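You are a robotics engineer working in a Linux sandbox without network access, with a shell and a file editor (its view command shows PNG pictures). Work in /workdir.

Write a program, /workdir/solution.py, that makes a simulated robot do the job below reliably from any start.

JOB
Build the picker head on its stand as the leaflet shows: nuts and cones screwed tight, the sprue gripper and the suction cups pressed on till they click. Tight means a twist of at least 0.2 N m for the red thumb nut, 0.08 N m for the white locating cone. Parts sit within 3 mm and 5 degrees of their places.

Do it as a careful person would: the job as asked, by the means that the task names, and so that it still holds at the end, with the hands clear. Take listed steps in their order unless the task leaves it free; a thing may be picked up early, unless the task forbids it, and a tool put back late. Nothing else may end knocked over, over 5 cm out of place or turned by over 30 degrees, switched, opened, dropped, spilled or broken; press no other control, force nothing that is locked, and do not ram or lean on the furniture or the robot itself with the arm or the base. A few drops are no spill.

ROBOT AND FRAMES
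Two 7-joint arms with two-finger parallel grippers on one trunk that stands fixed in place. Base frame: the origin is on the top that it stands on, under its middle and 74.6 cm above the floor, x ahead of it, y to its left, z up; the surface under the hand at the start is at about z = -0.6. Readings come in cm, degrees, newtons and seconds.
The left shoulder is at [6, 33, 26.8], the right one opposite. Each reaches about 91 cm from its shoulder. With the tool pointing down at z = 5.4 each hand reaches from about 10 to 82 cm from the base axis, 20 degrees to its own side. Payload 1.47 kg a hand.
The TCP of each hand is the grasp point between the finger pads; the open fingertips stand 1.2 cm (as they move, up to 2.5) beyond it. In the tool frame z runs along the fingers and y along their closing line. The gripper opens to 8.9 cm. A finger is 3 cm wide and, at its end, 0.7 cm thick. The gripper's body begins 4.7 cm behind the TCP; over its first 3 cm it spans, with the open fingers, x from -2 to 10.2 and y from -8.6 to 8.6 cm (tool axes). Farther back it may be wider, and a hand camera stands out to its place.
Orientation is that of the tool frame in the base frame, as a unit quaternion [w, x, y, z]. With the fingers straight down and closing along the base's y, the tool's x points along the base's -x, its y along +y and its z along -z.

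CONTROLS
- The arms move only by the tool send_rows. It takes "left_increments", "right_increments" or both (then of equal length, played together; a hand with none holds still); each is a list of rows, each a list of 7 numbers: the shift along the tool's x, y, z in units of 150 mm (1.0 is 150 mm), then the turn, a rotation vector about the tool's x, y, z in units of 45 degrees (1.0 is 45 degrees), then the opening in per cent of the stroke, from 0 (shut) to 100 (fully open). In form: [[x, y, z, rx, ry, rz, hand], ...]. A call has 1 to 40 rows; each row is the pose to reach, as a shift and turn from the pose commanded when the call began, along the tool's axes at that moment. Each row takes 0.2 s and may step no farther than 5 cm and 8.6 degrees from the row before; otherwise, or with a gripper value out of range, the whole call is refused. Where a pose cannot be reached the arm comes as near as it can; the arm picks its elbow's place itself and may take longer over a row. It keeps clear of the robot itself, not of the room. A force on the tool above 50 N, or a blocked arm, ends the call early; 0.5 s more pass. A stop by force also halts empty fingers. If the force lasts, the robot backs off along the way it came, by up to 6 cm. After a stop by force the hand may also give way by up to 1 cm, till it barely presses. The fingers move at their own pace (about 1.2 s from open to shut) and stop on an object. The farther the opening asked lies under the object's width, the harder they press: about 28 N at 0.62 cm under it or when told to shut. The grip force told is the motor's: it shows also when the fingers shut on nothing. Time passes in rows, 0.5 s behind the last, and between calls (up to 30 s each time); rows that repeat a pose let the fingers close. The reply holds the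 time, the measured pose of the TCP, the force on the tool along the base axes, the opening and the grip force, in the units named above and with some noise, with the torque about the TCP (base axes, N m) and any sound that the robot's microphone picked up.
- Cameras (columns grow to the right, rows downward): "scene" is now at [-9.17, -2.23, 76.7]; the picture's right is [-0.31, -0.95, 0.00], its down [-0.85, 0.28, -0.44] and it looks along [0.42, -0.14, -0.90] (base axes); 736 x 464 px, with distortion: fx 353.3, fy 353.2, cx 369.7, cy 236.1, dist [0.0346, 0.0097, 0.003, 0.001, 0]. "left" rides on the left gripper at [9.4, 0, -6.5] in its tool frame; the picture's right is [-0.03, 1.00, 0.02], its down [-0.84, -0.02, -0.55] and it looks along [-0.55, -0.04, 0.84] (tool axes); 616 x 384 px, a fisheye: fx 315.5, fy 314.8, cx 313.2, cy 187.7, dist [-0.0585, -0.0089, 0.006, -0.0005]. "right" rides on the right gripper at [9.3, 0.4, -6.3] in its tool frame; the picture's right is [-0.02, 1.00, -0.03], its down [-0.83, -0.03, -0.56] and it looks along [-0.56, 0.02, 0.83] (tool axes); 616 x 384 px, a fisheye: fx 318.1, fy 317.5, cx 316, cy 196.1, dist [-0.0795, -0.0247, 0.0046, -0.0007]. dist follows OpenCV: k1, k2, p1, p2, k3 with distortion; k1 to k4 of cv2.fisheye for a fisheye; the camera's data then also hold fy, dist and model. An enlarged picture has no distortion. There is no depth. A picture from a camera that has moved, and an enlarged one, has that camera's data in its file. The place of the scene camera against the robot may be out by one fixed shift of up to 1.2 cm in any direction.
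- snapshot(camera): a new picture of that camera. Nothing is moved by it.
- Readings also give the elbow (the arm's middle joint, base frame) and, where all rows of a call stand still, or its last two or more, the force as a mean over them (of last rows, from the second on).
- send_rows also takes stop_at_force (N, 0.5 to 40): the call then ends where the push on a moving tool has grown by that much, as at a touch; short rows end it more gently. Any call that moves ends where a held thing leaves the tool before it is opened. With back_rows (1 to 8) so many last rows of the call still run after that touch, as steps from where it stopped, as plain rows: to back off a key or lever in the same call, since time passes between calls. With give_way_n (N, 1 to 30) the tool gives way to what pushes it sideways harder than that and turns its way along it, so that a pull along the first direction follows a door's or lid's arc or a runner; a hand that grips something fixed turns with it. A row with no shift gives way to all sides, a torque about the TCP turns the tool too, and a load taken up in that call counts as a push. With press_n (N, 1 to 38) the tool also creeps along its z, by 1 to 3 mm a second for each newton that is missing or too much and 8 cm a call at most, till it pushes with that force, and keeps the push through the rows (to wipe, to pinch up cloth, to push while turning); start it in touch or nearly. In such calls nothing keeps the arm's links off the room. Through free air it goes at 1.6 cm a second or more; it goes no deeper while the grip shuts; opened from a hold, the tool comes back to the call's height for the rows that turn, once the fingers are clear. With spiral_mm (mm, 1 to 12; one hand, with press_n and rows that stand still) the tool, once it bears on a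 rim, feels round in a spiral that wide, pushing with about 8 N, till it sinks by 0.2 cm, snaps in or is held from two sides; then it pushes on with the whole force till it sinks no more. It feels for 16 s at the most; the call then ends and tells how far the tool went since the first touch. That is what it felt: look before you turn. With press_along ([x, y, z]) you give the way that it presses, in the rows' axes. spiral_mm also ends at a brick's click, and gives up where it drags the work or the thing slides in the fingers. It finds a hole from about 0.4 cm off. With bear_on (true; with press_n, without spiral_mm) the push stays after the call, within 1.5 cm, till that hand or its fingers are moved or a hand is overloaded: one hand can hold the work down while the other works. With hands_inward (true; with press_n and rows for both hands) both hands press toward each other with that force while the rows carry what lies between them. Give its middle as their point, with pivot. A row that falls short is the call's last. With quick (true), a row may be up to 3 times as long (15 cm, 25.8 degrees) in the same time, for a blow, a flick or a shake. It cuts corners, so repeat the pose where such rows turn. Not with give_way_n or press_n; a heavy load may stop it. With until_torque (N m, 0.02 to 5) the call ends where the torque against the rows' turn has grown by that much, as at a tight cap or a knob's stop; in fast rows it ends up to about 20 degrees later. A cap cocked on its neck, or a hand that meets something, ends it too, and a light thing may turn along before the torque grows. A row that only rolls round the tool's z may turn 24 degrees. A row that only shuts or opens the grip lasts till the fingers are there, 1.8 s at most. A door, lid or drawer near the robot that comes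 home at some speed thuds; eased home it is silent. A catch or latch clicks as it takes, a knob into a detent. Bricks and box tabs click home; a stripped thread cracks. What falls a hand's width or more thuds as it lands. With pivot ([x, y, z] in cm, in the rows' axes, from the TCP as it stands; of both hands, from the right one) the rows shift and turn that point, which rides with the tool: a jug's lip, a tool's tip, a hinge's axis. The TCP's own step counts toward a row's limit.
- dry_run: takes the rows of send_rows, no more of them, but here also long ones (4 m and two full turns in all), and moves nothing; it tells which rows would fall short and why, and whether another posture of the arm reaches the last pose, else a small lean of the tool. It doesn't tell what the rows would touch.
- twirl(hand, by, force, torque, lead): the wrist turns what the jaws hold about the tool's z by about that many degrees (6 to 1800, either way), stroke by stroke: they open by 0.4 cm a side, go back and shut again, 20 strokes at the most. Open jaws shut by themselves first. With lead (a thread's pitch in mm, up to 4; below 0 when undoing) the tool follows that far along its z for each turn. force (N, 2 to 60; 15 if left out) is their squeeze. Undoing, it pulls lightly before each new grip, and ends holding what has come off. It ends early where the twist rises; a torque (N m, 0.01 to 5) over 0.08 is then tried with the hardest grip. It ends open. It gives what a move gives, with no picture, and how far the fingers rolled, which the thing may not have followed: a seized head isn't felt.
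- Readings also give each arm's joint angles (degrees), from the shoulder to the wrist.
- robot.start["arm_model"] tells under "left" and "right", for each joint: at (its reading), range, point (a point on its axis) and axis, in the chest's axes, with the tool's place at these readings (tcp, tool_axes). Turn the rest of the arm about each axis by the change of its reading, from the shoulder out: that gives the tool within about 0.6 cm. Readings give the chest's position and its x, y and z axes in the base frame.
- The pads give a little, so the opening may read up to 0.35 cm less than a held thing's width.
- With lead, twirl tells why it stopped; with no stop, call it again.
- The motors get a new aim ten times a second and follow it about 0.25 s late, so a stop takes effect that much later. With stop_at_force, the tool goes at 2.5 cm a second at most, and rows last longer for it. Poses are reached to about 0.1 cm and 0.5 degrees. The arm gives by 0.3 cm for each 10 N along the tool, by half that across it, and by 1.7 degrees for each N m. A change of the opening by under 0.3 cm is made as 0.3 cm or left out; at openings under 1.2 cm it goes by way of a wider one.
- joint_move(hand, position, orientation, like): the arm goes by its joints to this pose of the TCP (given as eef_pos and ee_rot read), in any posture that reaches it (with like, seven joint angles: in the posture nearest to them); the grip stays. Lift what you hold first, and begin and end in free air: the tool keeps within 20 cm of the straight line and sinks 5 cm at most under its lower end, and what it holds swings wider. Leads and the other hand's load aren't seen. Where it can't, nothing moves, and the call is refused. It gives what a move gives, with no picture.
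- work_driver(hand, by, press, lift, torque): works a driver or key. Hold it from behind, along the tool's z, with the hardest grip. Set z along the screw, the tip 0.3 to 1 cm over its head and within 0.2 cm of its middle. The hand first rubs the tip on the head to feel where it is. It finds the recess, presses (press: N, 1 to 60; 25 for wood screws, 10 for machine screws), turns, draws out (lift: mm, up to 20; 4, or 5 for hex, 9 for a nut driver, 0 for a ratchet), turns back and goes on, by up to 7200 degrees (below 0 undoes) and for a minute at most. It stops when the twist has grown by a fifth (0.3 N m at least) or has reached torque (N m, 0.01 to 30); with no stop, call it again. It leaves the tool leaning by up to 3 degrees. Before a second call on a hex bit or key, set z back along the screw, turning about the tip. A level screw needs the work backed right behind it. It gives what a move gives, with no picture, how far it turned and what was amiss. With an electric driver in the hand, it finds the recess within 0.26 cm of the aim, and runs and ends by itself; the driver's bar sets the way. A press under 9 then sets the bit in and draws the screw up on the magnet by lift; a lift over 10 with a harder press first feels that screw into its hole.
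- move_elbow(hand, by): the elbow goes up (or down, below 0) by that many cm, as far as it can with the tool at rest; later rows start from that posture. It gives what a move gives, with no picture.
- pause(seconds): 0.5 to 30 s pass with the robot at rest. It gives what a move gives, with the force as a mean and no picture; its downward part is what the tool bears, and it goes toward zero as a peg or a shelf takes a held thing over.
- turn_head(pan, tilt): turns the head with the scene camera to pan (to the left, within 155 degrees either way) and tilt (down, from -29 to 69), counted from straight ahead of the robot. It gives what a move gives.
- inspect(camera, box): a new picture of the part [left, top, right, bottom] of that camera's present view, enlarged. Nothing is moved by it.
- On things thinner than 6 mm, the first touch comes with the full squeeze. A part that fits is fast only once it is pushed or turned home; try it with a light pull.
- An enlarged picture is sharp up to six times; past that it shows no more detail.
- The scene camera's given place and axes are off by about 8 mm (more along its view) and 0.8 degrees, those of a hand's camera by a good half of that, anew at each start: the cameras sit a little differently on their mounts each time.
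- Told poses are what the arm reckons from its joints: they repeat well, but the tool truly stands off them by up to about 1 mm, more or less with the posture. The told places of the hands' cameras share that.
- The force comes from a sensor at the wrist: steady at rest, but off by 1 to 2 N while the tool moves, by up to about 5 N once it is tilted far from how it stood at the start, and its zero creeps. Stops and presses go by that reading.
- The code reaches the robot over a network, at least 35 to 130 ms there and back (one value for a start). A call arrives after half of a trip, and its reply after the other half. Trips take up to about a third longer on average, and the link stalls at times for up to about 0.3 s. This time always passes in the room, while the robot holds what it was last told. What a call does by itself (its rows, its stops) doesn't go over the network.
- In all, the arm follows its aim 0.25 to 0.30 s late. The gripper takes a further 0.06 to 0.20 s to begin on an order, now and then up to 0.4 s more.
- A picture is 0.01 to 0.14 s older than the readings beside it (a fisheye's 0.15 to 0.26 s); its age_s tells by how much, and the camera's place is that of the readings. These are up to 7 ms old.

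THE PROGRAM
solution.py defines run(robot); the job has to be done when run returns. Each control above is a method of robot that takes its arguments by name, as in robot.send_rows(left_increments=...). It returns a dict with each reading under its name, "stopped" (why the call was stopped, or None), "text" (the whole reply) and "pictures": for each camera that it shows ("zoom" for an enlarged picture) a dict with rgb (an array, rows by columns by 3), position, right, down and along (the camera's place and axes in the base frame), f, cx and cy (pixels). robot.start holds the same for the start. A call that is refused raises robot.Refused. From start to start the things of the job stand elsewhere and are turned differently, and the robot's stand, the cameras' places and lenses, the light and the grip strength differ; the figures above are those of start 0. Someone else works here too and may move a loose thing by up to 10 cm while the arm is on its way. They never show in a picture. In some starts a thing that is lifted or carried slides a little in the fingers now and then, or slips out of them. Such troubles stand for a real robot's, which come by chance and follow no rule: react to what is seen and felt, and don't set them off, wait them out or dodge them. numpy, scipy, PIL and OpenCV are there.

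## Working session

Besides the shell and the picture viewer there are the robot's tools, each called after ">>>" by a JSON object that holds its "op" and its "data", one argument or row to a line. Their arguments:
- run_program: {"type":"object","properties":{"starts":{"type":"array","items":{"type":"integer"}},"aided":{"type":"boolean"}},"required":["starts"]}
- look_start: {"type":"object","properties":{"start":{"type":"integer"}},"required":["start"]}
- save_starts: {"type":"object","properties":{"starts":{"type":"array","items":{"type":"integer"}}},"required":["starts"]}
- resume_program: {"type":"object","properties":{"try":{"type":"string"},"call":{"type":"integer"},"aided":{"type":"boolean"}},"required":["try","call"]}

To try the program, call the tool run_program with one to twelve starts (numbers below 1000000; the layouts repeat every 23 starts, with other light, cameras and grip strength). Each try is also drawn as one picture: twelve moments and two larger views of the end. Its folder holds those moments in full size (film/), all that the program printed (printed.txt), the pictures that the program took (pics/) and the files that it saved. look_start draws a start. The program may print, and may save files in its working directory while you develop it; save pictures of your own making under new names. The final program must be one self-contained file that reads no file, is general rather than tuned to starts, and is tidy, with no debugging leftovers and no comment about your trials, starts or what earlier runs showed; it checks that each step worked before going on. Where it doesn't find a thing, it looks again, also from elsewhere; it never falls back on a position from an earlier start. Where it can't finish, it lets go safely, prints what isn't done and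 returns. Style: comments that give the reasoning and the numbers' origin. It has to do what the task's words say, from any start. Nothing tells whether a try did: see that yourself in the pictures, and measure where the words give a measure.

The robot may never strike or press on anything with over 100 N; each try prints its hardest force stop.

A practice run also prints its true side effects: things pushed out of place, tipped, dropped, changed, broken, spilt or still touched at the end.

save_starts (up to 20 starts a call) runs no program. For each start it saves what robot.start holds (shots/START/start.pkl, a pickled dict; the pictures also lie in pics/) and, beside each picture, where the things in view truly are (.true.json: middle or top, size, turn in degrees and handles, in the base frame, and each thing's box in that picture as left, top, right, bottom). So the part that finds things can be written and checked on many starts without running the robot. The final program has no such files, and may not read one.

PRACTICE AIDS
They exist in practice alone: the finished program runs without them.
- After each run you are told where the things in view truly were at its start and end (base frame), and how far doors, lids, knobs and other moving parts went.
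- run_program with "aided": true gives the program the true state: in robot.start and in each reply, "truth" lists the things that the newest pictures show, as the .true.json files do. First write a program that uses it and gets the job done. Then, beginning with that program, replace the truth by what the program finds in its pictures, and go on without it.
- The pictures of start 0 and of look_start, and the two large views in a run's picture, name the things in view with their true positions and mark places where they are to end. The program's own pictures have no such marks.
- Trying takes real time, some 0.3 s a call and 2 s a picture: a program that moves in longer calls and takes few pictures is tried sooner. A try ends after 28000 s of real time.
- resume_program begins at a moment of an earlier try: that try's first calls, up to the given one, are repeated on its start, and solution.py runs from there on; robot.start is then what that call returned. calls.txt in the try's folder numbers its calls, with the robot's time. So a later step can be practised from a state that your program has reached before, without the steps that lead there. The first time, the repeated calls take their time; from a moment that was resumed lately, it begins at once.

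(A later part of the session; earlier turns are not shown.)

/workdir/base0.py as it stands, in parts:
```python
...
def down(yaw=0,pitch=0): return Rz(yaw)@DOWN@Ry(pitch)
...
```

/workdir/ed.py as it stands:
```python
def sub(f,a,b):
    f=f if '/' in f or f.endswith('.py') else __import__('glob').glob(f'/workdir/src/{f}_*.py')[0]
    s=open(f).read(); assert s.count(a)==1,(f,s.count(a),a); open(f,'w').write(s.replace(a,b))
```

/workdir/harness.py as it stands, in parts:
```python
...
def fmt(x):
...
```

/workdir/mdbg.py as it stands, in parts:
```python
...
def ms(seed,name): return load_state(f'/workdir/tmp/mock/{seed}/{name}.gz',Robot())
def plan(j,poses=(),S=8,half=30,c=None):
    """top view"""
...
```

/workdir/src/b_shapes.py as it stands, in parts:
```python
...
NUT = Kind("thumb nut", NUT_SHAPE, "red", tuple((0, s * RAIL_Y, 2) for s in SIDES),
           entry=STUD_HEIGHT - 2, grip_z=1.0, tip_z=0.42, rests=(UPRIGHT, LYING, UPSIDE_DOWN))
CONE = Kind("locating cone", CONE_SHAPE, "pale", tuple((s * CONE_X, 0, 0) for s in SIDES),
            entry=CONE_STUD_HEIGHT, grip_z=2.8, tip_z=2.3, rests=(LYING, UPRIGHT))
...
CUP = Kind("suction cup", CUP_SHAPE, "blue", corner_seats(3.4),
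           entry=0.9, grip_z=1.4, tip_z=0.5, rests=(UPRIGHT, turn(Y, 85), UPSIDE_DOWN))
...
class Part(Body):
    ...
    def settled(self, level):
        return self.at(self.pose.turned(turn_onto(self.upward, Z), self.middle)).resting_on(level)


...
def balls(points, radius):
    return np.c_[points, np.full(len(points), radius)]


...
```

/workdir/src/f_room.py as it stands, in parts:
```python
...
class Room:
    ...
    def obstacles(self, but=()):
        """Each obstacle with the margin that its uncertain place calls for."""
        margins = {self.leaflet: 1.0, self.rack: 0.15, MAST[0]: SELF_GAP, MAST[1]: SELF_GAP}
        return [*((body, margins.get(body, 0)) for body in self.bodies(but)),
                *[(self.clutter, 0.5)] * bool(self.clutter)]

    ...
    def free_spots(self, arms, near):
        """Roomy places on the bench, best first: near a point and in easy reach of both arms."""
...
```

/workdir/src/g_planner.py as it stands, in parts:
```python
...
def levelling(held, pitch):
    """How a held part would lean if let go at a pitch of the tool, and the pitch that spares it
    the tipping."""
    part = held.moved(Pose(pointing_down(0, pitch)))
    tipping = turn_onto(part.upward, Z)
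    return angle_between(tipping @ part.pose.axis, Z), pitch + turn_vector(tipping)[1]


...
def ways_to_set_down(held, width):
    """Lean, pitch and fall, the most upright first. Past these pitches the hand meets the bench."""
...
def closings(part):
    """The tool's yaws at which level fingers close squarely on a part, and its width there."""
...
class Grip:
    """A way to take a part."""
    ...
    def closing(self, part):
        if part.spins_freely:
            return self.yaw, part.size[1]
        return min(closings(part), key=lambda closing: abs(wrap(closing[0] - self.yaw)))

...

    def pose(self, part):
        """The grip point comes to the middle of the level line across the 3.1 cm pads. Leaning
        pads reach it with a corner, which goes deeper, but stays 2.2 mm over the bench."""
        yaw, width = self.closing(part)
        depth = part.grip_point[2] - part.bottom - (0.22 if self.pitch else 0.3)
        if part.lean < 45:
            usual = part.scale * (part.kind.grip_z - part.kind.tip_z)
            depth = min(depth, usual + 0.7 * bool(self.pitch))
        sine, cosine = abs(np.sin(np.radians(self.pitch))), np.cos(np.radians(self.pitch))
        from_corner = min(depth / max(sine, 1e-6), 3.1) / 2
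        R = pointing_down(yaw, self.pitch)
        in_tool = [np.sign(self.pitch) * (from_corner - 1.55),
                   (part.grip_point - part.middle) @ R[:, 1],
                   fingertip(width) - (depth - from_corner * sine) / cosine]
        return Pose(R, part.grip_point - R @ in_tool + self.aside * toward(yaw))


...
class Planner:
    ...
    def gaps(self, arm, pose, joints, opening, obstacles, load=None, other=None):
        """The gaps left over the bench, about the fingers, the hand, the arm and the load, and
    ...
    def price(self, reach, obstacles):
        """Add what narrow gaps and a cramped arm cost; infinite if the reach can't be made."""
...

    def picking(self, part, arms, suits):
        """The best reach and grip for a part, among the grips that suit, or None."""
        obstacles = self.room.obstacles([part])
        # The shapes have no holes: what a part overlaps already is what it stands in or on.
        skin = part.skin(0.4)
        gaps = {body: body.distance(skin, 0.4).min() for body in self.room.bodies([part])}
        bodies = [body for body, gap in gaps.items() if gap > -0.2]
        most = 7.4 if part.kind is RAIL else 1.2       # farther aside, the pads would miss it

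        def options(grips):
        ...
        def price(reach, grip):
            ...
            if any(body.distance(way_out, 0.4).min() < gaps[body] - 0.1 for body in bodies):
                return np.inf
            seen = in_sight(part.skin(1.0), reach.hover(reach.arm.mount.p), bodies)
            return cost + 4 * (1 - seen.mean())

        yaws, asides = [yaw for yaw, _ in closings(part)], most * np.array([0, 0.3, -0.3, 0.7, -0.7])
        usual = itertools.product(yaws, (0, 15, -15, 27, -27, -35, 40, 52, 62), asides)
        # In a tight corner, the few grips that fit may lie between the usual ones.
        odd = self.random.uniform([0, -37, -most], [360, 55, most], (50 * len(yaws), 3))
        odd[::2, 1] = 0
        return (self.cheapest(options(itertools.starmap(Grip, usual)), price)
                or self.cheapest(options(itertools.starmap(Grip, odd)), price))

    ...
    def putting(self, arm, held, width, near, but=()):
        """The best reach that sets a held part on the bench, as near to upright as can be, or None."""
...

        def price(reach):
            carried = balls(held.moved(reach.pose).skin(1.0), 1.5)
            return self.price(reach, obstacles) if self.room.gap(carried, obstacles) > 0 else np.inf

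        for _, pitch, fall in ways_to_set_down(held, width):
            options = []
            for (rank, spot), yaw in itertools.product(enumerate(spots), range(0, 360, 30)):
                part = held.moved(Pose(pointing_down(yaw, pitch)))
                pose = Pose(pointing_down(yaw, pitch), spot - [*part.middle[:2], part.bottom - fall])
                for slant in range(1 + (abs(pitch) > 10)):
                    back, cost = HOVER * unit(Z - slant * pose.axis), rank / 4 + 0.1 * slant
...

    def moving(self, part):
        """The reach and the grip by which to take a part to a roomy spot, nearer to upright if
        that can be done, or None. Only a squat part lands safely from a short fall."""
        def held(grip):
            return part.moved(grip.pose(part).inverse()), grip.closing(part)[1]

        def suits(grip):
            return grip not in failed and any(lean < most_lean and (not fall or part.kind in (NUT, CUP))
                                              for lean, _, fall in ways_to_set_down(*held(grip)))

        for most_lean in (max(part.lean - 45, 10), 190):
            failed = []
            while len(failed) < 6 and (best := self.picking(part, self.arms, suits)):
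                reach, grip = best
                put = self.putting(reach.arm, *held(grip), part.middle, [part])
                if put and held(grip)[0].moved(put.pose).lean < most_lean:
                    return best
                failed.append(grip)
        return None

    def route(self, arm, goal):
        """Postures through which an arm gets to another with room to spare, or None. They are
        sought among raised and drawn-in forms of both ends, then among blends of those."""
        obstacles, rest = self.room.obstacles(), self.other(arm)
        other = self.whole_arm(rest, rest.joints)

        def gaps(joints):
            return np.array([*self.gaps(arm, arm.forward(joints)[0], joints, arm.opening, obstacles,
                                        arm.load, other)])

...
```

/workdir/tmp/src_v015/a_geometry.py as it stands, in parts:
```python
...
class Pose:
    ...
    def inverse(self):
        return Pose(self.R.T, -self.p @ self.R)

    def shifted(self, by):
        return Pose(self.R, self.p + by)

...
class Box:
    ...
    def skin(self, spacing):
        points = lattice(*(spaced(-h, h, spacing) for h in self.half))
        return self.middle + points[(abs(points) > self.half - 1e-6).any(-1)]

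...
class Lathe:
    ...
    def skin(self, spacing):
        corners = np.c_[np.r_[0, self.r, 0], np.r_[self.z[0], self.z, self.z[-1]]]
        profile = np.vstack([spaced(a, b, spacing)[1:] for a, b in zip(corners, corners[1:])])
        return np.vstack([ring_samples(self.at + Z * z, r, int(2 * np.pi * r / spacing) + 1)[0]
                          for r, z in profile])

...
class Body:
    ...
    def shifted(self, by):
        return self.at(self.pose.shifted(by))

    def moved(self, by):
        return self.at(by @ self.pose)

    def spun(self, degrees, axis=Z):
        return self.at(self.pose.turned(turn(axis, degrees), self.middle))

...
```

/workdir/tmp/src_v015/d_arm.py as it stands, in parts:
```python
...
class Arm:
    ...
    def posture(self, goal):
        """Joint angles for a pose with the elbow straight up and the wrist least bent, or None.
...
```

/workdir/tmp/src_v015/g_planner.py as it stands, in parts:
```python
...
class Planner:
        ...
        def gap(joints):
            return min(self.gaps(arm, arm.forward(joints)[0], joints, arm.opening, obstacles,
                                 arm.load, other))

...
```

```bash
cd /workdir && cat harness.py main.py build.sh; ps aux | grep mock | head; cat tmp/m1.txt
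```

```text
import pickle,time,traceback,sys,functools,os
OUT=os.getcwd()
LOG=open('log.txt','w'); REC=open('rec.pkl','wb'); DEPTH=[0]; NCALL=[0]; CPU=[time.process_time()]
np.set_printoptions(precision=2,suppress=True,linewidth=200)
def say(*a): print(' '*DEPTH[0]+' '.join(map(str,a)),file=LOG,flush=True)
def fmt(x):
    if isinstance(x,Part): return f'{x.kind.name.split()[-1]}@{fmt(x.middle)}/{x.lean:.0f}'
    if isinstance(x,Body): return f'body@{fmt(x.pose.p)}y{heading(x.pose.R[:,0]):.1f}k{x.scale:.3f}'
    if isinstance(x,Reach): return f'{x.arm.name[0].upper()}{fmt(x.pose)}o{x.opening:.1f}c{x.cost:.1f}'
    if isinstance(x,Pose): return f'{fmt(x.p)}y{wrap(heading(x.R[:,1])-90):.0f}p{np.degrees(np.arcsin(np.clip(x.R[2,0],-1,1))):.0f}'
    if isinstance(x,Grip): return f'G({x.yaw:.0f},{x.pitch:.0f},{x.aside})'
    if isinstance(x,Arm): return x.name[0].upper()
    if isinstance(x,View): return 'view'
    if isinstance(x,Kind): return x.name
    if isinstance(x,np.ndarray): return '['+' '.join(f'{v:.2f}' if len(x)<7 else f'{v:.0f}' for v in x.ravel()[:9])+']'
    if isinstance(x,(list,tuple)): return '('+' '.join(map(fmt,x[:16]))+')' if not (x and isinstance(x[0],View)) else f'{len(x)}views'
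    if isinstance(x,(float,np.floating)): return f'{x:.2f}'
    return str(x)[:60]
def record(control,a,r): pickle.dump((control,a,{**r,'pictures':{k:{**p,'rgb':cv2.imencode('.png',np.asarray(p['rgb'],np.uint8),[cv2.IMWRITE_PNG_COMPRESSION,1])[1]} for k,p in r.get('pictures',{}).items()}}),REC); REC.flush()
_call=Link.__call__
def _logged(self,control,**a):
    cpu=time.process_time()-CPU[0]
    h=a.get('hand') or a.get('camera') or ('left' if 'left_increments' in a else 'right' if 'right_increments' in a else '')
    opt={k:v for k,v in a.items() if k not in('hand','camera','left_increments','right_increments','position','orientation','like')}
    try: r=_call(self,control,**a)
    except Trouble as e:
        pickle.dump((control,a,str(e)),REC); REC.flush(); say('. REFUSED',control,h,a.get('position'),str(e)[:200]); CPU[0]=time.process_time(); raise
    NCALL[0]+=1
    record(control,a,r)
    t=[l for l in r['text'].split('\n') if not l.startswith(('left_','right_','chest','head','time','stopped','stops so','left joints','right joints','every row'))]
    line=[f'. {NCALL[0]}',r.get('time',''),f'cpu{cpu:.0f}' if cpu>1.5 else '',control.replace('send_rows','rows'),h[:1].upper(),len(a.get(h+'_increments',[])) or '',opt or '']
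    if control in('send_rows','joint_move','twirl'): line+=[fmt(np.array(r[h+'_eef_pos'])),'F',r[h+'_contact_force'],'w',r[h+'_gripper_width'],r[h+'_grasp_force']]
    if control in('joint_move','twirl'): line+=[fmt(np.array(r[h+'_joint angles']))]
    if control=='joint_move' and abs(np.array(r[h+'_joint angles'])-a['like']).max()>5: line+=['UNLIKE',fmt(np.array(a['like']))]
    if r['stopped']: line+=['STOP:',r['stopped'].split('; the commanded')[0]]
    if control not in('snapshot','inspect'): line+=[t or '']
    if control!='pause' or t or cpu>1.5: say(*[x for x in line if x!=''])
    CPU[0]=time.process_time()
    return r
Link.__call__=_logged
def trace(cls,*names,enter=True,nargs=9):
    for name in names:
        f=getattr(cls,name,None) if cls else globals().get(name)
        if f is None: continue
        def make(f,name):
            @functools.wraps(f)
            def g(*a,**k):
                args=' '.join(fmt(x) for x in a[bool(cls):][:nargs] if not callable(x) or isinstance(x,Pose))
                if enter: say('>',name,args)
                DEPTH[0]+=1
                try: r=f(*a,**k)
                except Trouble as e:
                    DEPTH[0]-=1
                    if not getattr(e,'said',0):
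                        say('!',name,'TROUBLE',e); e.said=1
                        if 'JOB' in globals() and not os.path.exists(f'{OUT}/t{NCALL[0]}.gz'): JOB.args=a[1:]; dump_state(JOB,f'{OUT}/t{NCALL[0]}.gz')
                    raise
                DEPTH[0]-=1
                if r is not None or not enter: say('<',name,'' if enter else args,'=',fmt(r))
                return r
            return g
        if cls: setattr(cls,name,make(f,name))
        else: globals()[name]=make(f,name)
def _named(): return {k:v for k,v in globals().items() if isinstance(v,(Kind,Shape)) and k.isupper() or isinstance(v,type) and v.__module__==Pose.__module__}
def dump_state(job,path):
    N={id(v):k for k,v in _named().items()}; N[id(job.link.robot)]='ROBOT'
    class P(pickle.Pickler):
        def persistent_id(s,o): return N.get(id(o))
    import gzip
    with gzip.open(path,'wb',1) as f: P(f).dump(job)
def load_state(path,robot=None):
    class U(pickle.Unpickler):
        def persistent_load(s,k): return robot if k=='ROBOT' else globals()[k]
    import gzip
    return U(gzip.open(path)).load()
trace(Hands,'find_walls','survey','approach','go_to_any',nargs=1)
trace(Job,'calibrate','feel_plate','update_map','locate','pick','measure_load','put_down','move_aside','clear_the_stand','insert','screw_tight','press_home','inspect_seat','make_ready','recover')
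trace(Planner,'direct','moving',enter=False)
trace(Planner,'route',enter=False,nargs=1)
trace(None,'find_stand','find_leaflet','find_bench','adjust_cameras',enter=False,nargs=0)
_fit=fit_body; FITS=open('fits.pkl','wb')
def fit_body(views,body,*a,**k):
    r=_fit(views,body,*a,**k); who=sys._getframe(1).f_code.co_name
    if len(views)==1: v=views[0]; pickle.dump(dict(n=NCALL[0],who=who,kind=getattr(body,'kind',None) and body.kind.name,R=r[0].pose.R,p=r[0].pose.p,k=r[0].scale,share=r[1],cam=(v.camera.fix.R,v.camera.fix.p,v.camera.white,v.camera.bench),stand=JOB.room.stand and (JOB.room.stand.pose.R,JOB.room.stand.pose.p),level=JOB.room.level),FITS); FITS.flush()
    if len(views)==1: say('~',who,fmt(r[0]),'moved',fmt(r[0].middle-body.middle),fmt(turn_vector(r[0].pose.R@body.pose.R.T)),'share',fmt(r[1]))
    return r
_map=Room.map_parts
def _m(self,*a): _map(self,*a); say('MAP',fmt(self.loose),'rack',fmt(self.rack),'level',fmt(self.level))
Room.map_parts=_m
_fill=Job.fill
def _f(self,seat,*a):
    say('=== FILL',len(self.room.built),fmt(seat),'call',NCALL[0]); dump_state(self,f'{OUT}/f{len(self.room.built)}.gz'); return _fill(self,seat,*a)
Job.fill=_f
class Enough(BaseException): pass
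_recover=Job.recover; TROUBLES=[]; MAXT=6
def _r(self,t):
    TROUBLES.append(t)
    if len(TROUBLES)>MAXT: raise Enough
    return _recover(self,t)
Job.recover=_r
_init=Job.__init__
def _i(self,robot): _init(self,robot); globals()['JOB']=self
Job.__init__=_i
_run=run
def run(robot):
    record('start',{},robot.start)
    try: _run(robot)
    except Enough: print('too many troubles')
    except Exception: say(traceback.format_exc()); print('EXC',traceback.format_exc()[-700:])
#!/bin/bash
cd /workdir; python3 - "$@" <<'P'
import glob,sys
open('solution.py','w').write('\n\n\n'.join(open(f).read().strip('\n') for f in sorted(glob.glob('src/*.py'))+sys.argv[1:])+'\n')
P
python3 -m py_compile solution.py; wc -l solution.py
agent     4632  0.0  0.0   4320  2692 ?        S    14:56   0:00 grep mock
5 built 5 53s 549 21 0 {'Not finished: no locating cone could be mounted.': 1}
100 built 4 93s 515 22 0 {'Not finished: no locating cone could be mounted.': 1}
```

```bash
cd /workdir && cat mock.py | head -150; ls tmp/mock/5; grep -n "TROUBLE\|=== FILL" tmp/mock/5/log.txt | tail -30
```

```text
"""mock.py SEED...  kinematic mock of the whole job (seeds <100: known layouts). Logs in tmp/mock/SEED/."""
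import os,sys,glob,copy
os.environ['OMP_NUM_THREADS']=os.environ['OPENBLAS_NUM_THREADS']='1'
exec(open('/workdir/dev.py').read())
NAMES={'rail':RAIL,'nut':NUT,'cone':CONE,'gripper':SPRUE,'stem':STEM,'cup':CUP}
LAY=pickle.load(open('/workdir/tmp/layouts.pkl','rb'))
def place(kind,k,level,xy,yaw,rest=0):
    p=list(resting_parts(kind,k,level))[rest].spun(yaw); return p.shifted([xy[0]-p.middle[0],xy[1]-p.middle[1],0])
def sep(a,b): return b.distance(a.skin(.4),3).min()
def layout(seed):
    rng=np.random.default_rng(seed); s=seed if seed<100 else list(LAY)[seed%8]; l=LAY[s]; b=l['bench']; lv=l['level']; k=l['stand'][2]
    M=Pose() if seed<100 else Pose().turned(turn(Z,rng.uniform(-5,5)),l['stand'][0]).shifted([rng.uniform(-1,2),rng.uniform(-2,2),0])
    if seed>=100: k=rng.uniform(.92,1.07)
    room=Room(fixed(Box(2*b[2][0],2*b[2][1],-1,0),pose=M@Pose(turn(Z,b[1]),b[0]))); room.level=lv
    room.stand=Body(STAND,M@Pose(turn(Z,b[1]+90),[*l['stand'][0][:2],lv+4.4*k]),k)
    for t in l['T']:
        P=M@Pose(turn(Z,t['yaw']),[*t['centre'][:2],lv])
        if t['name']=='leaflet': room.leaflet=Body(LEAFLET_SHAPE,P,t['size'][0]/43.5)
        if t['name']=='stem rack': room.rack=Body(RACK_SHAPE,P,k)
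        if seed<100 and (kind:=NAMES.get(t['name'].split()[-1])): room.loose.append(place(kind,k,lv,t['centre'],t['yaw']))
    if seed>=100:
        rel={kind:[] for kind in KINDS}
        for m in LAY.values():
            for t in m['T']:
                if (kind:=NAMES.get(t['name'].split()[-1])): rel[kind].append(Pose(turn(Z,m['bench'][1]),m['stand'][0]).local(np.array(t['centre'])))
        F=Pose(room.bench.pose.R,room.stand.pose.p)
        for kind in KINDS:
            pool=rel[kind] if kind is RAIL else rel[kind]*3+sum((rel[q] for q in KINDS[1:]),[])
            while room.lacking(kind):
                p=place(kind,k,lv,F(pool[rng.integers(len(pool))]+rng.normal(0,3.5,3)),rng.uniform(0,360))
                if fits_in(room,p): room.loose.append(p)
    return room
def fits_in(room,p):
    return inset(room.bench,p.skin(1)).min()>4 and all(sep(p,o)>(.2 if o.shape in(STAND,STAND_FOOT) and p.spins_freely else .9) for o in room.bodies()) and min(level_distance(p.middle,f.pose.p) for f in ARM_FEET+[MAST[0]])>10 and norm(p.middle)<75
class Robot:
    class Refused(Exception): pass
    def __init__(s): s.start=pickle.load(open('/workdir/shots/0/start.pkl','rb')); s.worst=[]
    def out(s,arm=None,q=None,T=None,stopped=None,text=''):
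        r=dict(stopped=stopped,text=text,pictures={})
        if arm:
            x,y,z,w=Rotation.from_matrix(T.R).as_quat(); n=arm.name
            r.update({n+'_eef_pos':T.p,n+'_ee_rot':[w,x,y,z],n+'_joint angles':q,n+'_gripper_width':arm.opening,n+'_grasp_force':20,n+'_contact_force':''})
        return r
    def arm(s,n): return JOB.arms[n.startswith('right')]
    def pause(s,**k): return s.out()
    def dry_run(s,**k): return s.out()
    def joint_move(s,hand,like,**k): a=s.arm(hand); q=np.array(like); return s.out(a,q,a.forward(q)[0])
    def twirl(s,hand,**k):
        a=s.arm(hand); q=a.joints; q[6]=RNG.uniform(-170,170); return s.out(a,q,Pose(a.forward(q)[0].R,a.pose.p),'rose to the torque') if min(JOB.planner.gaps(a,a.forward(q)[0],q,a.opening,[(m,.5) for m in MAST]))>-.5 else s.out(stopped='rose to the torque')
    def send_rows(s,**k):
        key=[n for n in k if n.endswith('_increments')][0]; a=s.arm(key); r=np.array(k[key][-1]); T=a.pose@Pose(turn(r[3:6],45),r[:3]*15); q=a.posture(T)
        if q is None or abs(q-a.joints).max()>200:
            q=a.joints
            for _ in range(20):
                F,P,A=a.forward(q); J=np.vstack([np.cross(A,F.p-P).T*np.pi/180,A.T/5]); q=np.clip(q+J.T@np.linalg.solve(J@J.T+1e-4*np.eye(6),np.r_[T.p-F.p,turn_vector(T.R@F.R.T)/5]),*(a.limits+[-3,3]).T)
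            T=a.forward(q)[0]
        return s.out(a,q,T,text='heard: snap' if k.get('press_n',0)>10 else '')
def prepare(self):
    self.room=ROOM; self.planner=Planner(self.room,self.arms)
    for arm in self.arms: self.link('joint_move',hand=arm.name,like=arm.posture(arm.perch(-10*arm.inward,25,40,90)).tolist())
def update_map(self,views=()): self.map_is_stale=False; STAT['maps']+=1
def locate(self,arm,part):
    if getattr(part,'seen',0): return part
    seen=part.spun(0 if part.spins_freely else RNG.normal(0,1.)).shifted([*RNG.normal(0,.07,2),0]); seen.seen=1; self.room.loose[self.room.loose.index(part)]=seen; return seen
_insert=Job.insert
def insert(self,arm,seat): _insert(self,arm,seat); seat.there=1
def inspect_seat(self,arm,seat): arm.set_opening(6); return (seat,0.) if getattr(seat,'there',0) else (None,None)
_put=Job.put_down
def put_down(self,arm): STAT['puts']+=1; return _put(self,arm)
for f in(prepare,update_map,locate,insert,inspect_seat,put_down): setattr(Job,f.__name__,f)
Job.measure_load=lambda s,a:None; Job.seat_as_seen=lambda s,v,seat,o=():seat; Hands.view=lambda *a:None; Arm.picture=lambda *a:None
def setup(seed):
    global RNG,ROOM,STAT
    d=f'/workdir/tmp/mock/{seed}'; os.makedirs(d,exist_ok=True); os.chdir(d); RNG=np.random.default_rng(seed); STAT=dict(maps=0,puts=0)
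    exec(compile(open('/workdir/harness.py').read(),'/workdir/harness.py','exec'),globals()); globals()['record']=lambda *a:None
def one(seed):
    global ROOM,MAXT
    os.system(f'rm -rf /workdir/tmp/mock/{seed}'); setup(seed); ROOM=layout(seed); exec(open('/workdir/main.py').read(),globals()); MAXT=8
    import io,contextlib,collections
    t=time.process_time(); buf=io.StringIO(); say('MAP',fmt(ROOM.loose),'stand',fmt(ROOM.stand))
    with contextlib.redirect_stdout(buf): run(Robot())
    C=collections.Counter(l.replace('Trying again: ','') for l in buf.getvalue().splitlines() if 'is built' not in l)
    print(seed,'built',len(ROOM.built),f'{time.process_time()-t:.0f}s',NCALL[0],STAT['puts'],STAT['maps'],dict(C) or '',flush=True)
if __name__=='__main__':
    for seed in map(int,sys.argv[1:]):
        if len(sys.argv)==2: one(seed)
        elif not os.fork(): one(seed); os._exit(0)
        else: os.wait()
f0.gz
f1.gz
f2.gz
f3.gz
f4.gz
f5.gz
fits.pkl
log.txt
rec.pkl
4:=== FILL 0 rail@[32.53 -18.00 5.17]/0 call 2
44:=== FILL 1 rail@[22.27 -18.00 5.17]/0 call 26
90:=== FILL 2 nut@[32.53 -18.00 7.09]/0 call 57
144:=== FILL 3 nut@[22.27 -18.00 7.09]/0 call 91
225:=== FILL 4 cone@[27.40 -22.70 7.62]/0 call 145
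333:=== FILL 5 cone@[27.40 -13.30 7.62]/0 call 215
```

```bash
cd /workdir && sed -n '333,460p' tmp/mock/5/log.txt | grep -v "^ *\. " | cut -c1-200 | head -60
```

```text
=== FILL 5 cone@[27.40 -13.30 7.62]/0 call 215
< direct cone@[27.40 -13.30 7.62]/0 = None
> make_ready (cone@[11.70 -16.10 0.47]/90)
 > move_aside cone@[11.70 -16.10 0.47]/90
  < moving cone@[11.70 -16.10 0.47]/90 = (L[11.18 -15.97 2.23]y-14p0o3.5c0.2 G(-14,0,0.0))
  > pick cone@[11.70 -16.10 0.47]/90 L[11.18 -15.97 2.23]y-14p0o3.5c0.2 G(-14,0,0.0)
   > approach L[11.18 -15.97 2.23]y-14p0o3.5c0.2
    < route L = ([69 -20 0 105 -0 95 90] [84 15 0 122 -0 43 -110])
   > locate L cone@[11.70 -16.10 0.47]/90
   < locate  = cone@[11.67 -16.15 0.47]/90
  > put_down L
   > approach L[17.46 0.09 2.23]y150p0o3.5c0.0
    < route L = ([71 -9 0 152 -0 37 41])
   > measure_load L
 < move_aside  = True
< direct cone@[27.40 -13.30 7.62]/0 = None
> make_ready (cone@[17.00 0.35 0.47]/90)
 > move_aside cone@[17.00 0.35 0.47]/90
  < moving cone@[17.00 0.35 0.47]/90 = (R[17.46 0.09 2.23]y150p0o3.5c0.1 G(150,0,0.0))
  > pick cone@[17.00 0.35 0.47]/90 R[17.46 0.09 2.23]y150p0o3.5c0.1 G(150,0,0.0)
   > approach R[17.46 0.09 2.23]y150p0o3.5c0.1
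    < route L = ([-75 -14 -0 103 0 91 0])
    < route R = ([-120 -20 -0 105 0 95 90] [71 -9 0 152 -0 37 101])
   > locate R cone@[17.00 0.35 0.47]/90
   < locate  = cone@[17.00 0.31 0.47]/90
  > put_down R
   > approach R[17.46 0.09 2.23]y150p0o3.5c0.0
   > measure_load R
 < move_aside  = True
< direct cone@[27.40 -13.30 7.62]/0 = None
> make_ready (cone@[17.00 0.35 0.47]/90)
 > move_aside cone@[17.00 0.35 0.47]/90
  < moving cone@[17.00 0.35 0.47]/90 = (R[17.46 0.09 2.23]y150p0o3.5c0.1 G(150,0,0.0))
  > pick cone@[17.00 0.35 0.47]/90 R[17.46 0.09 2.23]y150p0o3.5c0.1 G(150,0,0.0)
   > approach R[17.46 0.09 2.23]y150p0o3.5c0.1
    < route R = ([71 -9 0 152 -0 37 101])
   > locate R cone@[17.00 0.35 0.47]/90
   < locate  = cone@[17.06 0.24 0.47]/90
  > put_down R
   > approach R[17.46 0.09 2.23]y150p0o3.5c0.0
   > measure_load R
 < move_aside  = True
< direct cone@[27.40 -13.30 7.62]/0 = None
> make_ready (cone@[17.00 0.35 0.47]/90)
 > move_aside cone@[17.00 0.35 0.47]/90
  < moving cone@[17.00 0.35 0.47]/90 = (R[17.46 0.09 2.23]y150p0o3.5c0.1 G(150,0,0.0))
  > pick cone@[17.00 0.35 0.47]/90 R[17.46 0.09 2.23]y150p0o3.5c0.1 G(150,0,0.0)
   > approach R[17.46 0.09 2.23]y150p0o3.5c0.1
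    < route R = ([71 -9 0 152 -0 37 101])
   > locate R cone@[17.00 0.35 0.47]/90
   < locate  = cone@[16.93 0.34 0.47]/90
  > put_down R
   > approach R[17.46 0.09 2.23]y150p0o3.5c0.0
   > measure_load R
```

```bash
cd /workdir && cat mdbg.py; cat > tmp/d1.py <<'E'
exec(open('/workdir/mdbg.py').read())
job=ms(5,'f5')
P=job.planner; room=job.room
part=[p for p in room.loose if p.kind is CONE][0]
print(part.middle, part.lean)
for yaw,w in closings(part):
  for pitch in (0,15,-15,27,-27,-35,40,52,62):
    g=Grip(yaw,pitch,0); held=part.moved(g.pose(part).inverse())
    print(round(yaw),round(w,1),pitch,[(l,p,round(f,2)) for l,p,f in ways_to_set_down(held,w)], [tuple(np.round(levelling(held,p),1)) for p in (0,-36,36,66)])
E
python3 tmp/d1.py 2>&1 | cut -c1-250 | sed 's/np.float64//g'
```

```text
__name__='__main__'
import sys; ARGS=sys.argv[1:]; sys.argv[1:]=[]
exec(open('/workdir/mock.py').read()); setup(99); os.chdir('/workdir')
exec(open('/workdir/dbg.py').read())
def ms(seed,name): return load_state(f'/workdir/tmp/mock/{seed}/{name}.gz',Robot())
def plan(j,poses=(),S=8,half=30,c=None):
    """top view"""
    c=j.room.stand.middle if c is None else np.array(c); im=np.full((2*half*S,2*half*S,3),255,np.uint8); px=lambda p:(int((half-(p[1]-c[1]))*S),int((half-(p[0]-c[0]))*S))
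    for b in j.room.bodies():
        col={RAIL:(150,150,150),NUT:(0,0,255),CONE:(0,160,0),SPRUE:(0,120,200),STEM:(0,200,220),CUP:(255,0,0)}.get(getattr(b,'kind',0),(60,60,60))
        for s in b.shape.solids:
            P=b.point(s.skin(.5))
            if P[:,2].min()<50: cv2.polylines(im,[cv2.convexHull(np.array([px(p) for p in P]))],1,col,1,cv2.LINE_AA)
    for T,o in poses:
        for g in j.planner.hand(T,o):
            for p in g: cv2.circle(im,px(p),0,(255,0,255),-1)
    return im
[ 11.7  -16.1    0.47] 90.0
-194 2.1 0 [(90, (0.0), 0)] [((90.0), (0.0)), ((90.0), (0.0)), ((90.0), (-0.0)), ((0.0), (90.0))]
-194 2.1 15 [(90, (15.0), 0)] [((90.0), (15.0)), ((90.0), (15.0)), ((90.0), (15.0)), ((0.0), (105.0))]
-194 2.1 -15 [(90, (-15.0), 0)] [((90.0), (-15.0)), ((90.0), (-15.0)), ((0.0), (75.0)), ((0.0), (75.0))]
-194 2.1 27 [(90, (27.0), 0)] [((90.0), (27.0)), ((90.0), (27.0)), ((90.0), (27.0)), ((90.0), (27.0))]
-194 2.1 -27 [(0, (63.0), 0), (90, (-27.0), 0)] [((90.0), (-27.0)), ((90.0), (-27.0)), ((0.0), (63.0)), ((0.0), (63.0))]
-194 2.1 -35 [(0, (55.0), 0), (90, (-35.0), 0)] [((90.0), (-35.0)), ((90.0), (-35.0)), ((0.0), (55.0)), ((0.0), (55.0))]
-194 2.1 40 [(90, (40.0), 0)] [((90.0), (40.0)), ((90.0), (40.0)), ((90.0), (40.0)), ((90.0), (40.0))]
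-194 2.1 52 [(90, (52.0), 0)] [((90.0), (52.0)), ((90.0), (52.0)), ((90.0), (52.0)), ((90.0), (52.0))]
-194 2.1 62 [(90, (62.0), 0)] [((90.0), (62.0)), ((90.0), (-118.0)), ((90.0), (62.0)), ((90.0), (62.0))]
-14 2.1 0 [(90, (0.0), 0)] [((90.0), (0.0)), ((90.0), (0.0)), ((90.0), (-0.0)), ((90.0), (0.0))]
-14 2.1 15 [(90, (15.0), 0)] [((90.0), (15.0)), ((0.0), (-75.0)), ((90.0), (15.0)), ((90.0), (15.0))]
-14 2.1 -15 [(90, (-15.0), 0)] [((90.0), (-15.0)), ((90.0), (-15.0)), ((90.0), (-15.0)), ((90.0), (-15.0))]
-14 2.1 27 [(90, (27.0), 0)] [((90.0), (27.0)), ((0.0), (-63.0)), ((90.0), (27.0)), ((90.0), (27.0))]
-14 2.1 -27 [(90, (-27.0), 0)] [((90.0), (-27.0)), ((90.0), (-27.0)), ((90.0), (-27.0)), ((90.0), (153.0))]
-14 2.1 -35 [(90, (-35.0), 0)] [((90.0), (-35.0)), ((90.0), (-35.0)), ((90.0), (-35.0)), ((90.0), (145.0))]
-14 2.1 40 [(90, (40.0), 0)] [((90.0), (40.0)), ((0.0), (-50.0)), ((90.0), (40.0)), ((90.0), (40.0))]
-14 2.1 52 [(90, (52.0), 0)] [((0.0), (-38.0)), ((0.0), (-38.0)), ((90.0), (52.0)), ((90.0), (52.0))]
-14 2.1 62 [(0, (-28.0), 0), (90, (62.0), 0)] [((0.0), (-28.0)), ((0.0), (-28.0)), ((90.0), (62.0)), ((90.0), (62.0))]
-104 7.0 0 [(90, (0.0), 0), (90, (36.0), (0.68)), (90, (-36.0), (0.68)), (90, (66.0), (1.16))] [((90.0), (0.0)), ((90.0), (-36.0)), (np.floa
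-104 7.0 15 [(90, (0.0), 0), (90, (36.0), (0.42)), (90, (-36.0), (0.42)), (90, (66.0), (1.04))] [((90.0), (0.0)), ((90.0), (-36.0)), (np.flo
-104 7.0 -15 [(90, (0.0), 0), (90, (36.0), (0.42)), (90, (-36.0), (0.42)), (90, (66.0), (1.05))] [((90.0), (0.0)), ((90.0), (-36.0)), (np.fl
-104 7.0 27 [(90, (0.0), 0), (90, (36.0), (0.08)), (90, (-36.0), (0.79)), (90, (66.0), (0.48))] [((90.0), (0.0)), ((90.0), (-36.0)), (np.flo
-104 7.0 -27 [(90, (0.0), 0), (90, (36.0), (0.79)), (90, (-36.0), (0.08))] [((90.0), (0.0)), ((90.0), (-36.0)), ((90.0), (36.0)), (np.float6
-104 7.0 -35 [(90, (0.0), 0), (90, (36.0), (0.94)), (90, (-36.0), 0)] [((90.0), (0.0)), ((90.0), (-36.0)), ((90.0), (36.0)), ((90.0), np.flo
-104 7.0 40 [(90, (0.0), 0), (90, (36.0), 0), (90, (-36.0), (1.03)), (90, (66.0), (0.26))] [((90.0), (0.0)), ((90.0), (-36.0)), ((90.0), np.
-104 7.0 52 [(90, (0.0), 0), (90, (36.0), (0.01)), (90, (-36.0), (1.2)), (90, (66.0), (0.22))] [((90.0), (0.0)), ((90.0), (-36.0)), (np.floa
-104 7.0 62 [(90, (0.0), (0.04)), (90, (36.0), (0.15)), (90, (66.0), (0.24))] [((90.0), (0.0)), ((90.0), (-36.0)), ((90.0), (36.0)
76 7.0 0 [(90, (0.0), 0), (90, (36.0), (0.68)), (90, (-36.0), (0.68)), (90, (66.0), (1.16))] [((90.0), (0.0)), ((90.0), (-36.0)), (np.float6
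76 7.0 15 [(90, (0.0), 0), (90, (36.0), (0.42)), (90, (-36.0), (0.42)), (90, (66.0), (1.04))] [((90.0), (0.0)), ((90.0), (-36.0)), (np.float
76 7.0 -15 [(90, (0.0), 0), (90, (36.0), (0.42)), (90, (-36.0), (0.42)), (90, (66.0), (1.05))] [((90.0), (0.0)), ((90.0), (-36.0)), (np.floa
76 7.0 27 [(90, (0.0), 0), (90, (36.0), (0.08)), (90, (-36.0), (0.79)), (90, (66.0), (0.48))] [((90.0), (0.0)), ((90.0), (-36.0)), (np.float
76 7.0 -27 [(90, (0.0), 0), (90, (36.0), (0.79)), (90, (-36.0), (0.08))] [((90.0), (0.0)), ((90.0), (-36.0)), ((90.0), (36.0)), ((
76 7.0 -35 [(90, (0.0), 0), (90, (36.0), (0.94)), (90, (-36.0), 0)] [((90.0), (0.0)), ((90.0), (-36.0)), ((90.0), (36.0)), ((90.0), np.float
76 7.0 40 [(90, (0.0), 0), (90, (36.0), 0), (90, (-36.0), (1.03)), (90, (66.0), (0.26))] [((90.0), (0.0)), ((90.0), (-36.0)), ((90.0), np.fl
76 7.0 52 [(90, (0.0), 0), (90, (36.0), (0.01)), (90, (-36.0), (1.2)), (90, (66.0), (0.22))] [((90.0), (0.0)), ((90.0), (-36.0)), (np.float6
76 7.0 62 [(90, (0.0), (0.04)), (90, (36.0), (0.15)), (90, (66.0), (0.24))] [((90.0), (0.0)), ((90.0), (-36.0)), ((90.0), (36.0)),
```

```bash
cd /workdir && cat dbg.py | head -40; cat > tmp/d1.py <<'E'
exec(open('/workdir/mdbg.py').read())
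job=ms(5,'f5')
P=job.planner; room=job.room
part=[p for p in room.loose if p.kind is CONE][0]
print(fmt(room.free_spots(job.arms,part.middle)))
for p in (part, part.spun(150+14).shifted([17-11.7,16.45,0])):
  room.loose=[q for q in room.loose if q.kind is not CONE]+[p]
  for yaw,w in closings(p)[:2]:
   for pitch in (-27,-35,62):
    g=Grip(yaw,pitch,0); held=p.moved(g.pose(p).inverse())
    if min(l for l,_,f in ways_to_set_down(held,w))>0: continue
    for arm in job.arms:
      pose=g.pose(p); q=arm.posture(pose)
      t=time.time(); put=P.putting(arm,held,w,p.middle,[p])
      print(round(yaw),pitch,arm.name,None if q is None else fmt(list(P.gaps(arm,pose,q,w+.6,room.obstacles([p])))),fmt(put),round(time.time()-t,1))
cv2.imwrite('tmp/v.png',plan(job,half=50,S=7,c=(25,0,0)))
E
python3 tmp/d1.py 2>&1 | cut -c1-350
```

```text
import sys
def use(run):
    sys.argv[1:]=[run]; exec(open('/workdir/replay.py').read(),globals())
def st(run,name):
    import os
    p=f'/workdir/runs/{run}/{name}.gz'; return load_state(p if os.path.exists(p) else f'/workdir/runs/{run}/replay/{name}.gz')
def why(j,arm,q,opening=None,load=None):
    pl=j.planner; o=pl.other(arm); T=arm.forward(q)[0]; f,p=pl.hand(T,opening or arm.opening); g=arm.balls(q); G=dict(fing=f,palm=p,up=g[1],fore=g[2],wrist=g[3]); out=[]
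    if load: G['load']=balls(load.moved(T).skin(.6),0)
    for n,b in G.items():
        for ob,m in j.room.obstacles():
            v=j.room.gap(b,[(ob,m)])
            if v<1.5 and v<j.room.gap(b,[]): out.append(f"{n}-{'clutter' if isinstance(ob,Clutter) else fmt(ob)}:{v:.1f}")
        for w,v in dict(wall=j.room.gap(b,[]),floor=j.room.floor_gap(b),other=ball_gap(b,pl.whole_arm(o,o.joints))).items():
            if v<1.5: out.append(f'{n}-{w}:{v:.1f}')
        if n in('fing','palm','load'):
            for w,x in zip(('col','up','fore'),g):
                if ball_gap(b,x)<1.5: out.append(f'{n}-{w}:{ball_gap(b,x):.1f}')
    return out
def wide_views(j,run,upto=1e9,frm=0):
    """Fisheye views of a run, with the job's cameras."""
    out=[];n=-1;rd={};keep=j.link.readings
    for c,a,r in records('/workdir/runs/'+run):
        if isinstance(r,str): continue
        n+=1; rd={**rd,**r}
        if n>upto: break
        if c=='snapshot' and a['camera']!='scene' and n>=frm:
            j.link.readings=rd; v=j.view(decode(r)['pictures'][a['camera']],j.arms[a['camera']=='right'].camera); v.n=n; v.truth=r.get('truth'); out.append(v)
    j.link.readings=keep; return out
def readings(run,upto):
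    n=-1;rd={}
    for c,a,r in records('/workdir/runs/'+run):
        if isinstance(r,str): continue
        n+=1; rd={**rd,**r}
        if n>=upto: return rd
([17.00 0.35 -0.60] [21.00 4.32 -0.60] [15.00 6.31 -0.60] [27.00 4.32 -0.60] [21.00 10.27 -0.60] [33.00 4.32 -0.60] [27.00 10.27 -0.60] [39.00 2.34 -0.60] [33.00 10.27 -0.60] [39.00 8.29 -0.60] [27.00 16.23 -0.60] [33.00 16.23 -0.60] [39.00 14.24 -0.60] [31.00 22.18 -0.60])
-194 -27 left (0.10 2.00 -1.64 2.00 2.00) L[18.05 2.18 2.77]y60p63o3.5c0.0 0.0
-194 -27 right (0.10 2.00 -1.64 2.00 2.00) R[23.11 4.32 2.77]y0p63o3.5c1.3 0.3
-194 -35 left (0.10 2.00 -1.55 2.00 2.00) L[18.05 2.18 2.88]y60p55o3.5c0.0 0.0
-194 -35 right (0.10 2.00 -1.55 2.00 2.00) R[23.11 4.32 2.88]y0p55o3.5c1.2 0.3
-14 62 left (0.09 2.00 -1.73 -2.40 2.00) L[18.71 0.35 3.32]y-180p-28o3.5c0.1 0.0
-14 62 right None R[18.71 0.35 3.32]y-180p-28o3.5c0.1 0.0
-30 -27 left (0.10 2.00 -1.61 2.00 2.00) L[29.00 8.41 2.77]y90p63o3.5c0.2 0.1
-30 -27 right (0.10 2.00 -1.61 2.00 2.00) R[25.11 10.27 2.77]y0p63o3.5c0.6 0.1
-30 -35 left (0.10 2.00 -2.40 1.50 2.00) L[29.00 8.42 2.88]y90p55o3.5c0.4 0.1
-30 -35 right (0.10 2.00 -2.40 1.33 2.00) R[24.83 9.22 2.88]y-30p55o3.5c0.5 0.2
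150 62 left (0.09 2.00 -2.73 -2.09 2.00) L[22.15 8.80 3.32]y60p-28o3.5c0.0 0.0
150 62 right (0.09 2.00 -2.73 -1.85 2.00) R[21.29 10.27 3.32]y0p-28o3.5c0.0 0.0
```

View /workdir/tmp/v.png

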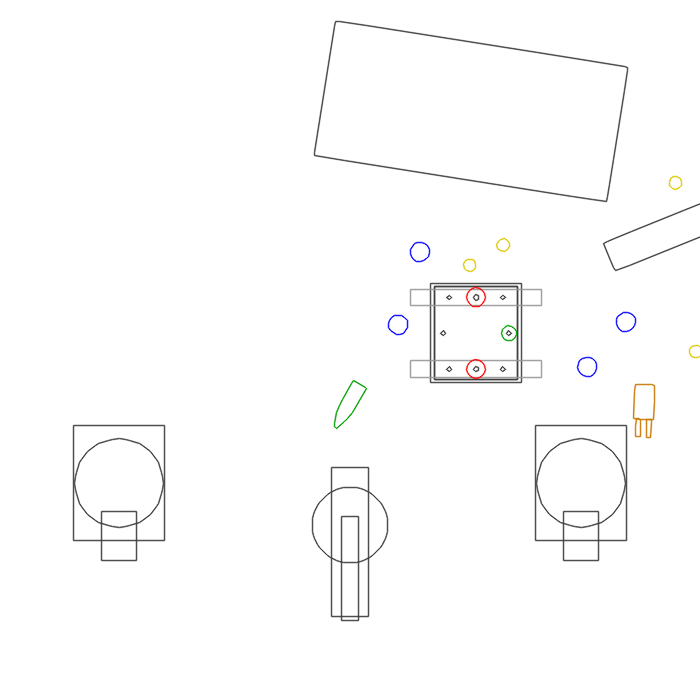

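```bash
cd /workdir && pkill -f mock.py; cat tmp/m1.txt; cat > tmp/e1.py <<'E'
from ed import sub
sub('g','''    def pose(self, part):
        """The grip point comes''','''    def holding(self, part):
        """The part in the tool's frame, and its width between the fingers."""
        return part.moved(self.pose(part).inverse()), self.closing(part)[1]

    def least_lean(self, part):
        """How near to upright the part can be set down. Only a squat one bears a short fall."""
        return min((lean for lean, _, fall in ways_to_set_down(*self.holding(part))
                    if not fall or part.kind in (NUT, CUP)), default=np.inf)

    def pose(self, part):
        """The grip point comes''')
sub('g','''        def price(reach):
            carried = balls(held.moved(reach.pose).skin(1.0), 1.5)
            return self.price(reach, obstacles) if self.room.gap(carried, obstacles) > 0 else np.inf
''','''        def price(reach):
            part = held.moved(reach.pose)
            if self.room.gap(balls(part.skin(1.0), 1.5), obstacles) < 0:
                return np.inf
            cost, part = self.price(reach, obstacles), part.settled(self.room.level)
            if cost < np.inf and part.lean > 10:         # it has to be taken up once more
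                cost += 3 * (not self.picking(
                    part, self.arms, lambda grip: grip.least_lean(part) < part.lean - 45, False))
            return cost
''')
sub('g','''    def picking(self, part, arms, suits):
''','''    def picking(self, part, arms, suits, try_hard=True):
''')
sub('g','''(50 * len(yaws), 3))''','''(50 * len(yaws) * try_hard, 3))''')
s=open('src/g_planner.py').read()
a=s.index('    def moving(self, part):'); b=s.index('    def route(self')
s=s[:a]+'''    def moving(self, part):
        """The reach and the grip by which to take a part to a roomy spot, nearer to upright if
        that can be done, or None."""
        def suits(grip):
            return grip not in failed and grip.least_lean(part) < most_lean

        for most_lean in (max(part.lean - 45, 10), 190):
            failed = []
            while len(failed) < 6 and (best := self.picking(part, self.arms, suits)):
                reach, grip = best
                held, width = grip.holding(part)
                put = self.putting(reach.arm, held, width, part.middle, [part])
                if put and held.moved(put.pose).lean < most_lean:
                    return best
                failed.append(grip)
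        return None

'''+s[b:]
open('src/g_planner.py','w').write(s)
E
PYTHONPATH=. python3 tmp/e1.py && (nohup python3 mock.py 5 100 102 106 107 109 2 101 > tmp/m1.txt 2>&1 &) ; python3 lg.py 016_start0 565 585 all | cut -c1-260
```

```text
5 built 5 53s 549 21 0 {'Not finished: no locating cone could be mounted.': 1}
100 built 4 93s 515 22 0 {'Not finished: no locating cone could be mounted.': 1}
102 built 6 53s 629 24 0 {'Not finished: no sprue gripper could be mounted.': 1}
106 built 8 74s 877 27 0 {'Not finished: no cup stem could be mounted.': 1}
107 built 6 50s 605 24 0 {'Not finished: no sprue gripper could be mounted.': 1}
109 built 5 55s 593 24 0 {'Not finished: no locating cone could be mounted.': 1}
2 built 2 169s 84 1 0 {'there is no clear way for the right arm.': 8, 'too many troubles': 1}
. 565 1312.8 rows L 1 [27.78 -18.76 8.36] F [0.1 -0.7 -0.2] w 3.63 0.0
. 566 1314.2 rows L 4 [27.83 -18.79 10.79] F [-0.1 -0.8 -0.4] w 3.63 0.1
. 567 1315.5 rows L 3 [27.84 -18.79 16.26] F [0.2 -0.8 -0.2] w 3.63 0.0
> approach L[27.80 -18.79 8.37]y88p0o3.6c2.1
. 568 dry_run L 3
> inspect_seat L gripper@[27.80 -18.79 6.36]/0
. 569 1317.1 rows L 1 [27.84 -18.78 16.28] F [0.0 -0.9 -0.2] w 6.05 0.1
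. 571 inspect L {box: [173 6 474 307]}
~ seat_as_seen body@[27.80 -18.84 3.73]y87.6k1.002 moved [-0.00 -0.04 -0.02] [0.00 0.00 -0.01] share 0.96
. 572 inspect L {box: [232 78 416 262]}
~ inspect_seat gripper@[27.79 -18.88 6.47]/0 moved [-0.00 0.00 -0.01] [-0.15 0.18 0.00] share 0.67
< inspect_seat  = (gripper@[27.79 -18.88 6.47]/0 0.14)
> press_home L[27.80 -18.79 8.37]y88p0o3.6c2.1 gripper@[27.79 -18.88 6.47]/0
. 573 1320.4 rows L 1 [27.84 -18.78 16.27] F [0.0 -0.8 0.0] w 0.0 22.9
. 574 1322.5 rows L 7 {s4} [27.79 -18.90 13.10] F [0.2 -0.7 -0.1] w 0.0 22.3
. 575 1324.6 rows L 6 {s4} [27.79 -18.93 12.45] F [0.0 -0.6 0.4] w 0.0 21.5 STOP: touch
. 576 1326.7 rows L 7 {press_n: 14} [27.88 -19.22 12.43] F [-0.8 0.5 13.6] w 0.0 22.2
. 577 1327.9 rows L 7 {press_n: 26} [28.10 -19.43 12.50] F [0.3 -1.0 -0.1] w 0.0 22.6 STOP: the force on the tool passed its limit at 96 N (the readings are from after the stop) [heard: snap]
. 578 1328.9 rows L 2 [28.14 -19.48 13.70] F [0.1 -0.9 -0.5] w 0.0 22.6
. 579 1330.0 rows L 2 [28.11 -19.40 16.23] F [0.1 -0.7 -0.5] w 0.0 22.6
> approach L[27.80 -18.79 8.37]y88p0o3.6c2.1
< route L = ([67 21 0 101 0 58 -25])
. 580 1331.0 joint_move L [27.81 -18.82 16.32] F [0.2 -1.0 -0.1] w 0.0 22.9 [65 21 2 101 -1 58 -25]
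. 581 dry_run L 3
> inspect_seat L gripper@[27.80 -18.79 6.36]/0
. 582 1332.7 rows L 1 [27.81 -18.83 16.30] F [0.1 -0.8 -0.3] w 5.96 0.0
. 584 inspect L {box: [173 8 473 308]}
~ seat_as_seen body@[27.78 -18.82 3.74]y87.6k1.002 moved [-0.02 -0.02 -0.01] [0.00 0.00 -0.01] share 1.00
. 585 inspect L {box: [232 79 415 263]}
~ inspect_seat gripper@[27.79 -18.82 6.29]/0 moved [0.00 0.00 -0.05] [0.08 -0.09 -0.05] share 0.69
< inspect_seat  = (gripper@[27.79 -18.82 6.29]/0 -0.05)
=== FILL 7 stem@[32.29 -26.41 5.70]/0 call 585
< direct stem@[32.29 -26.41 5.70]/0 = (stem@[37.98 -29.21 1.70]/0 L[37.98 -29.21 4.53]y135p0o3.1c0.5 G(135,0,0.0))
> pick stem@[37.98 -29.21 1.70]/0 L[37.98 -29.21 4.53]y135p0o3.1c0.5 G(135,0,0.0)
```

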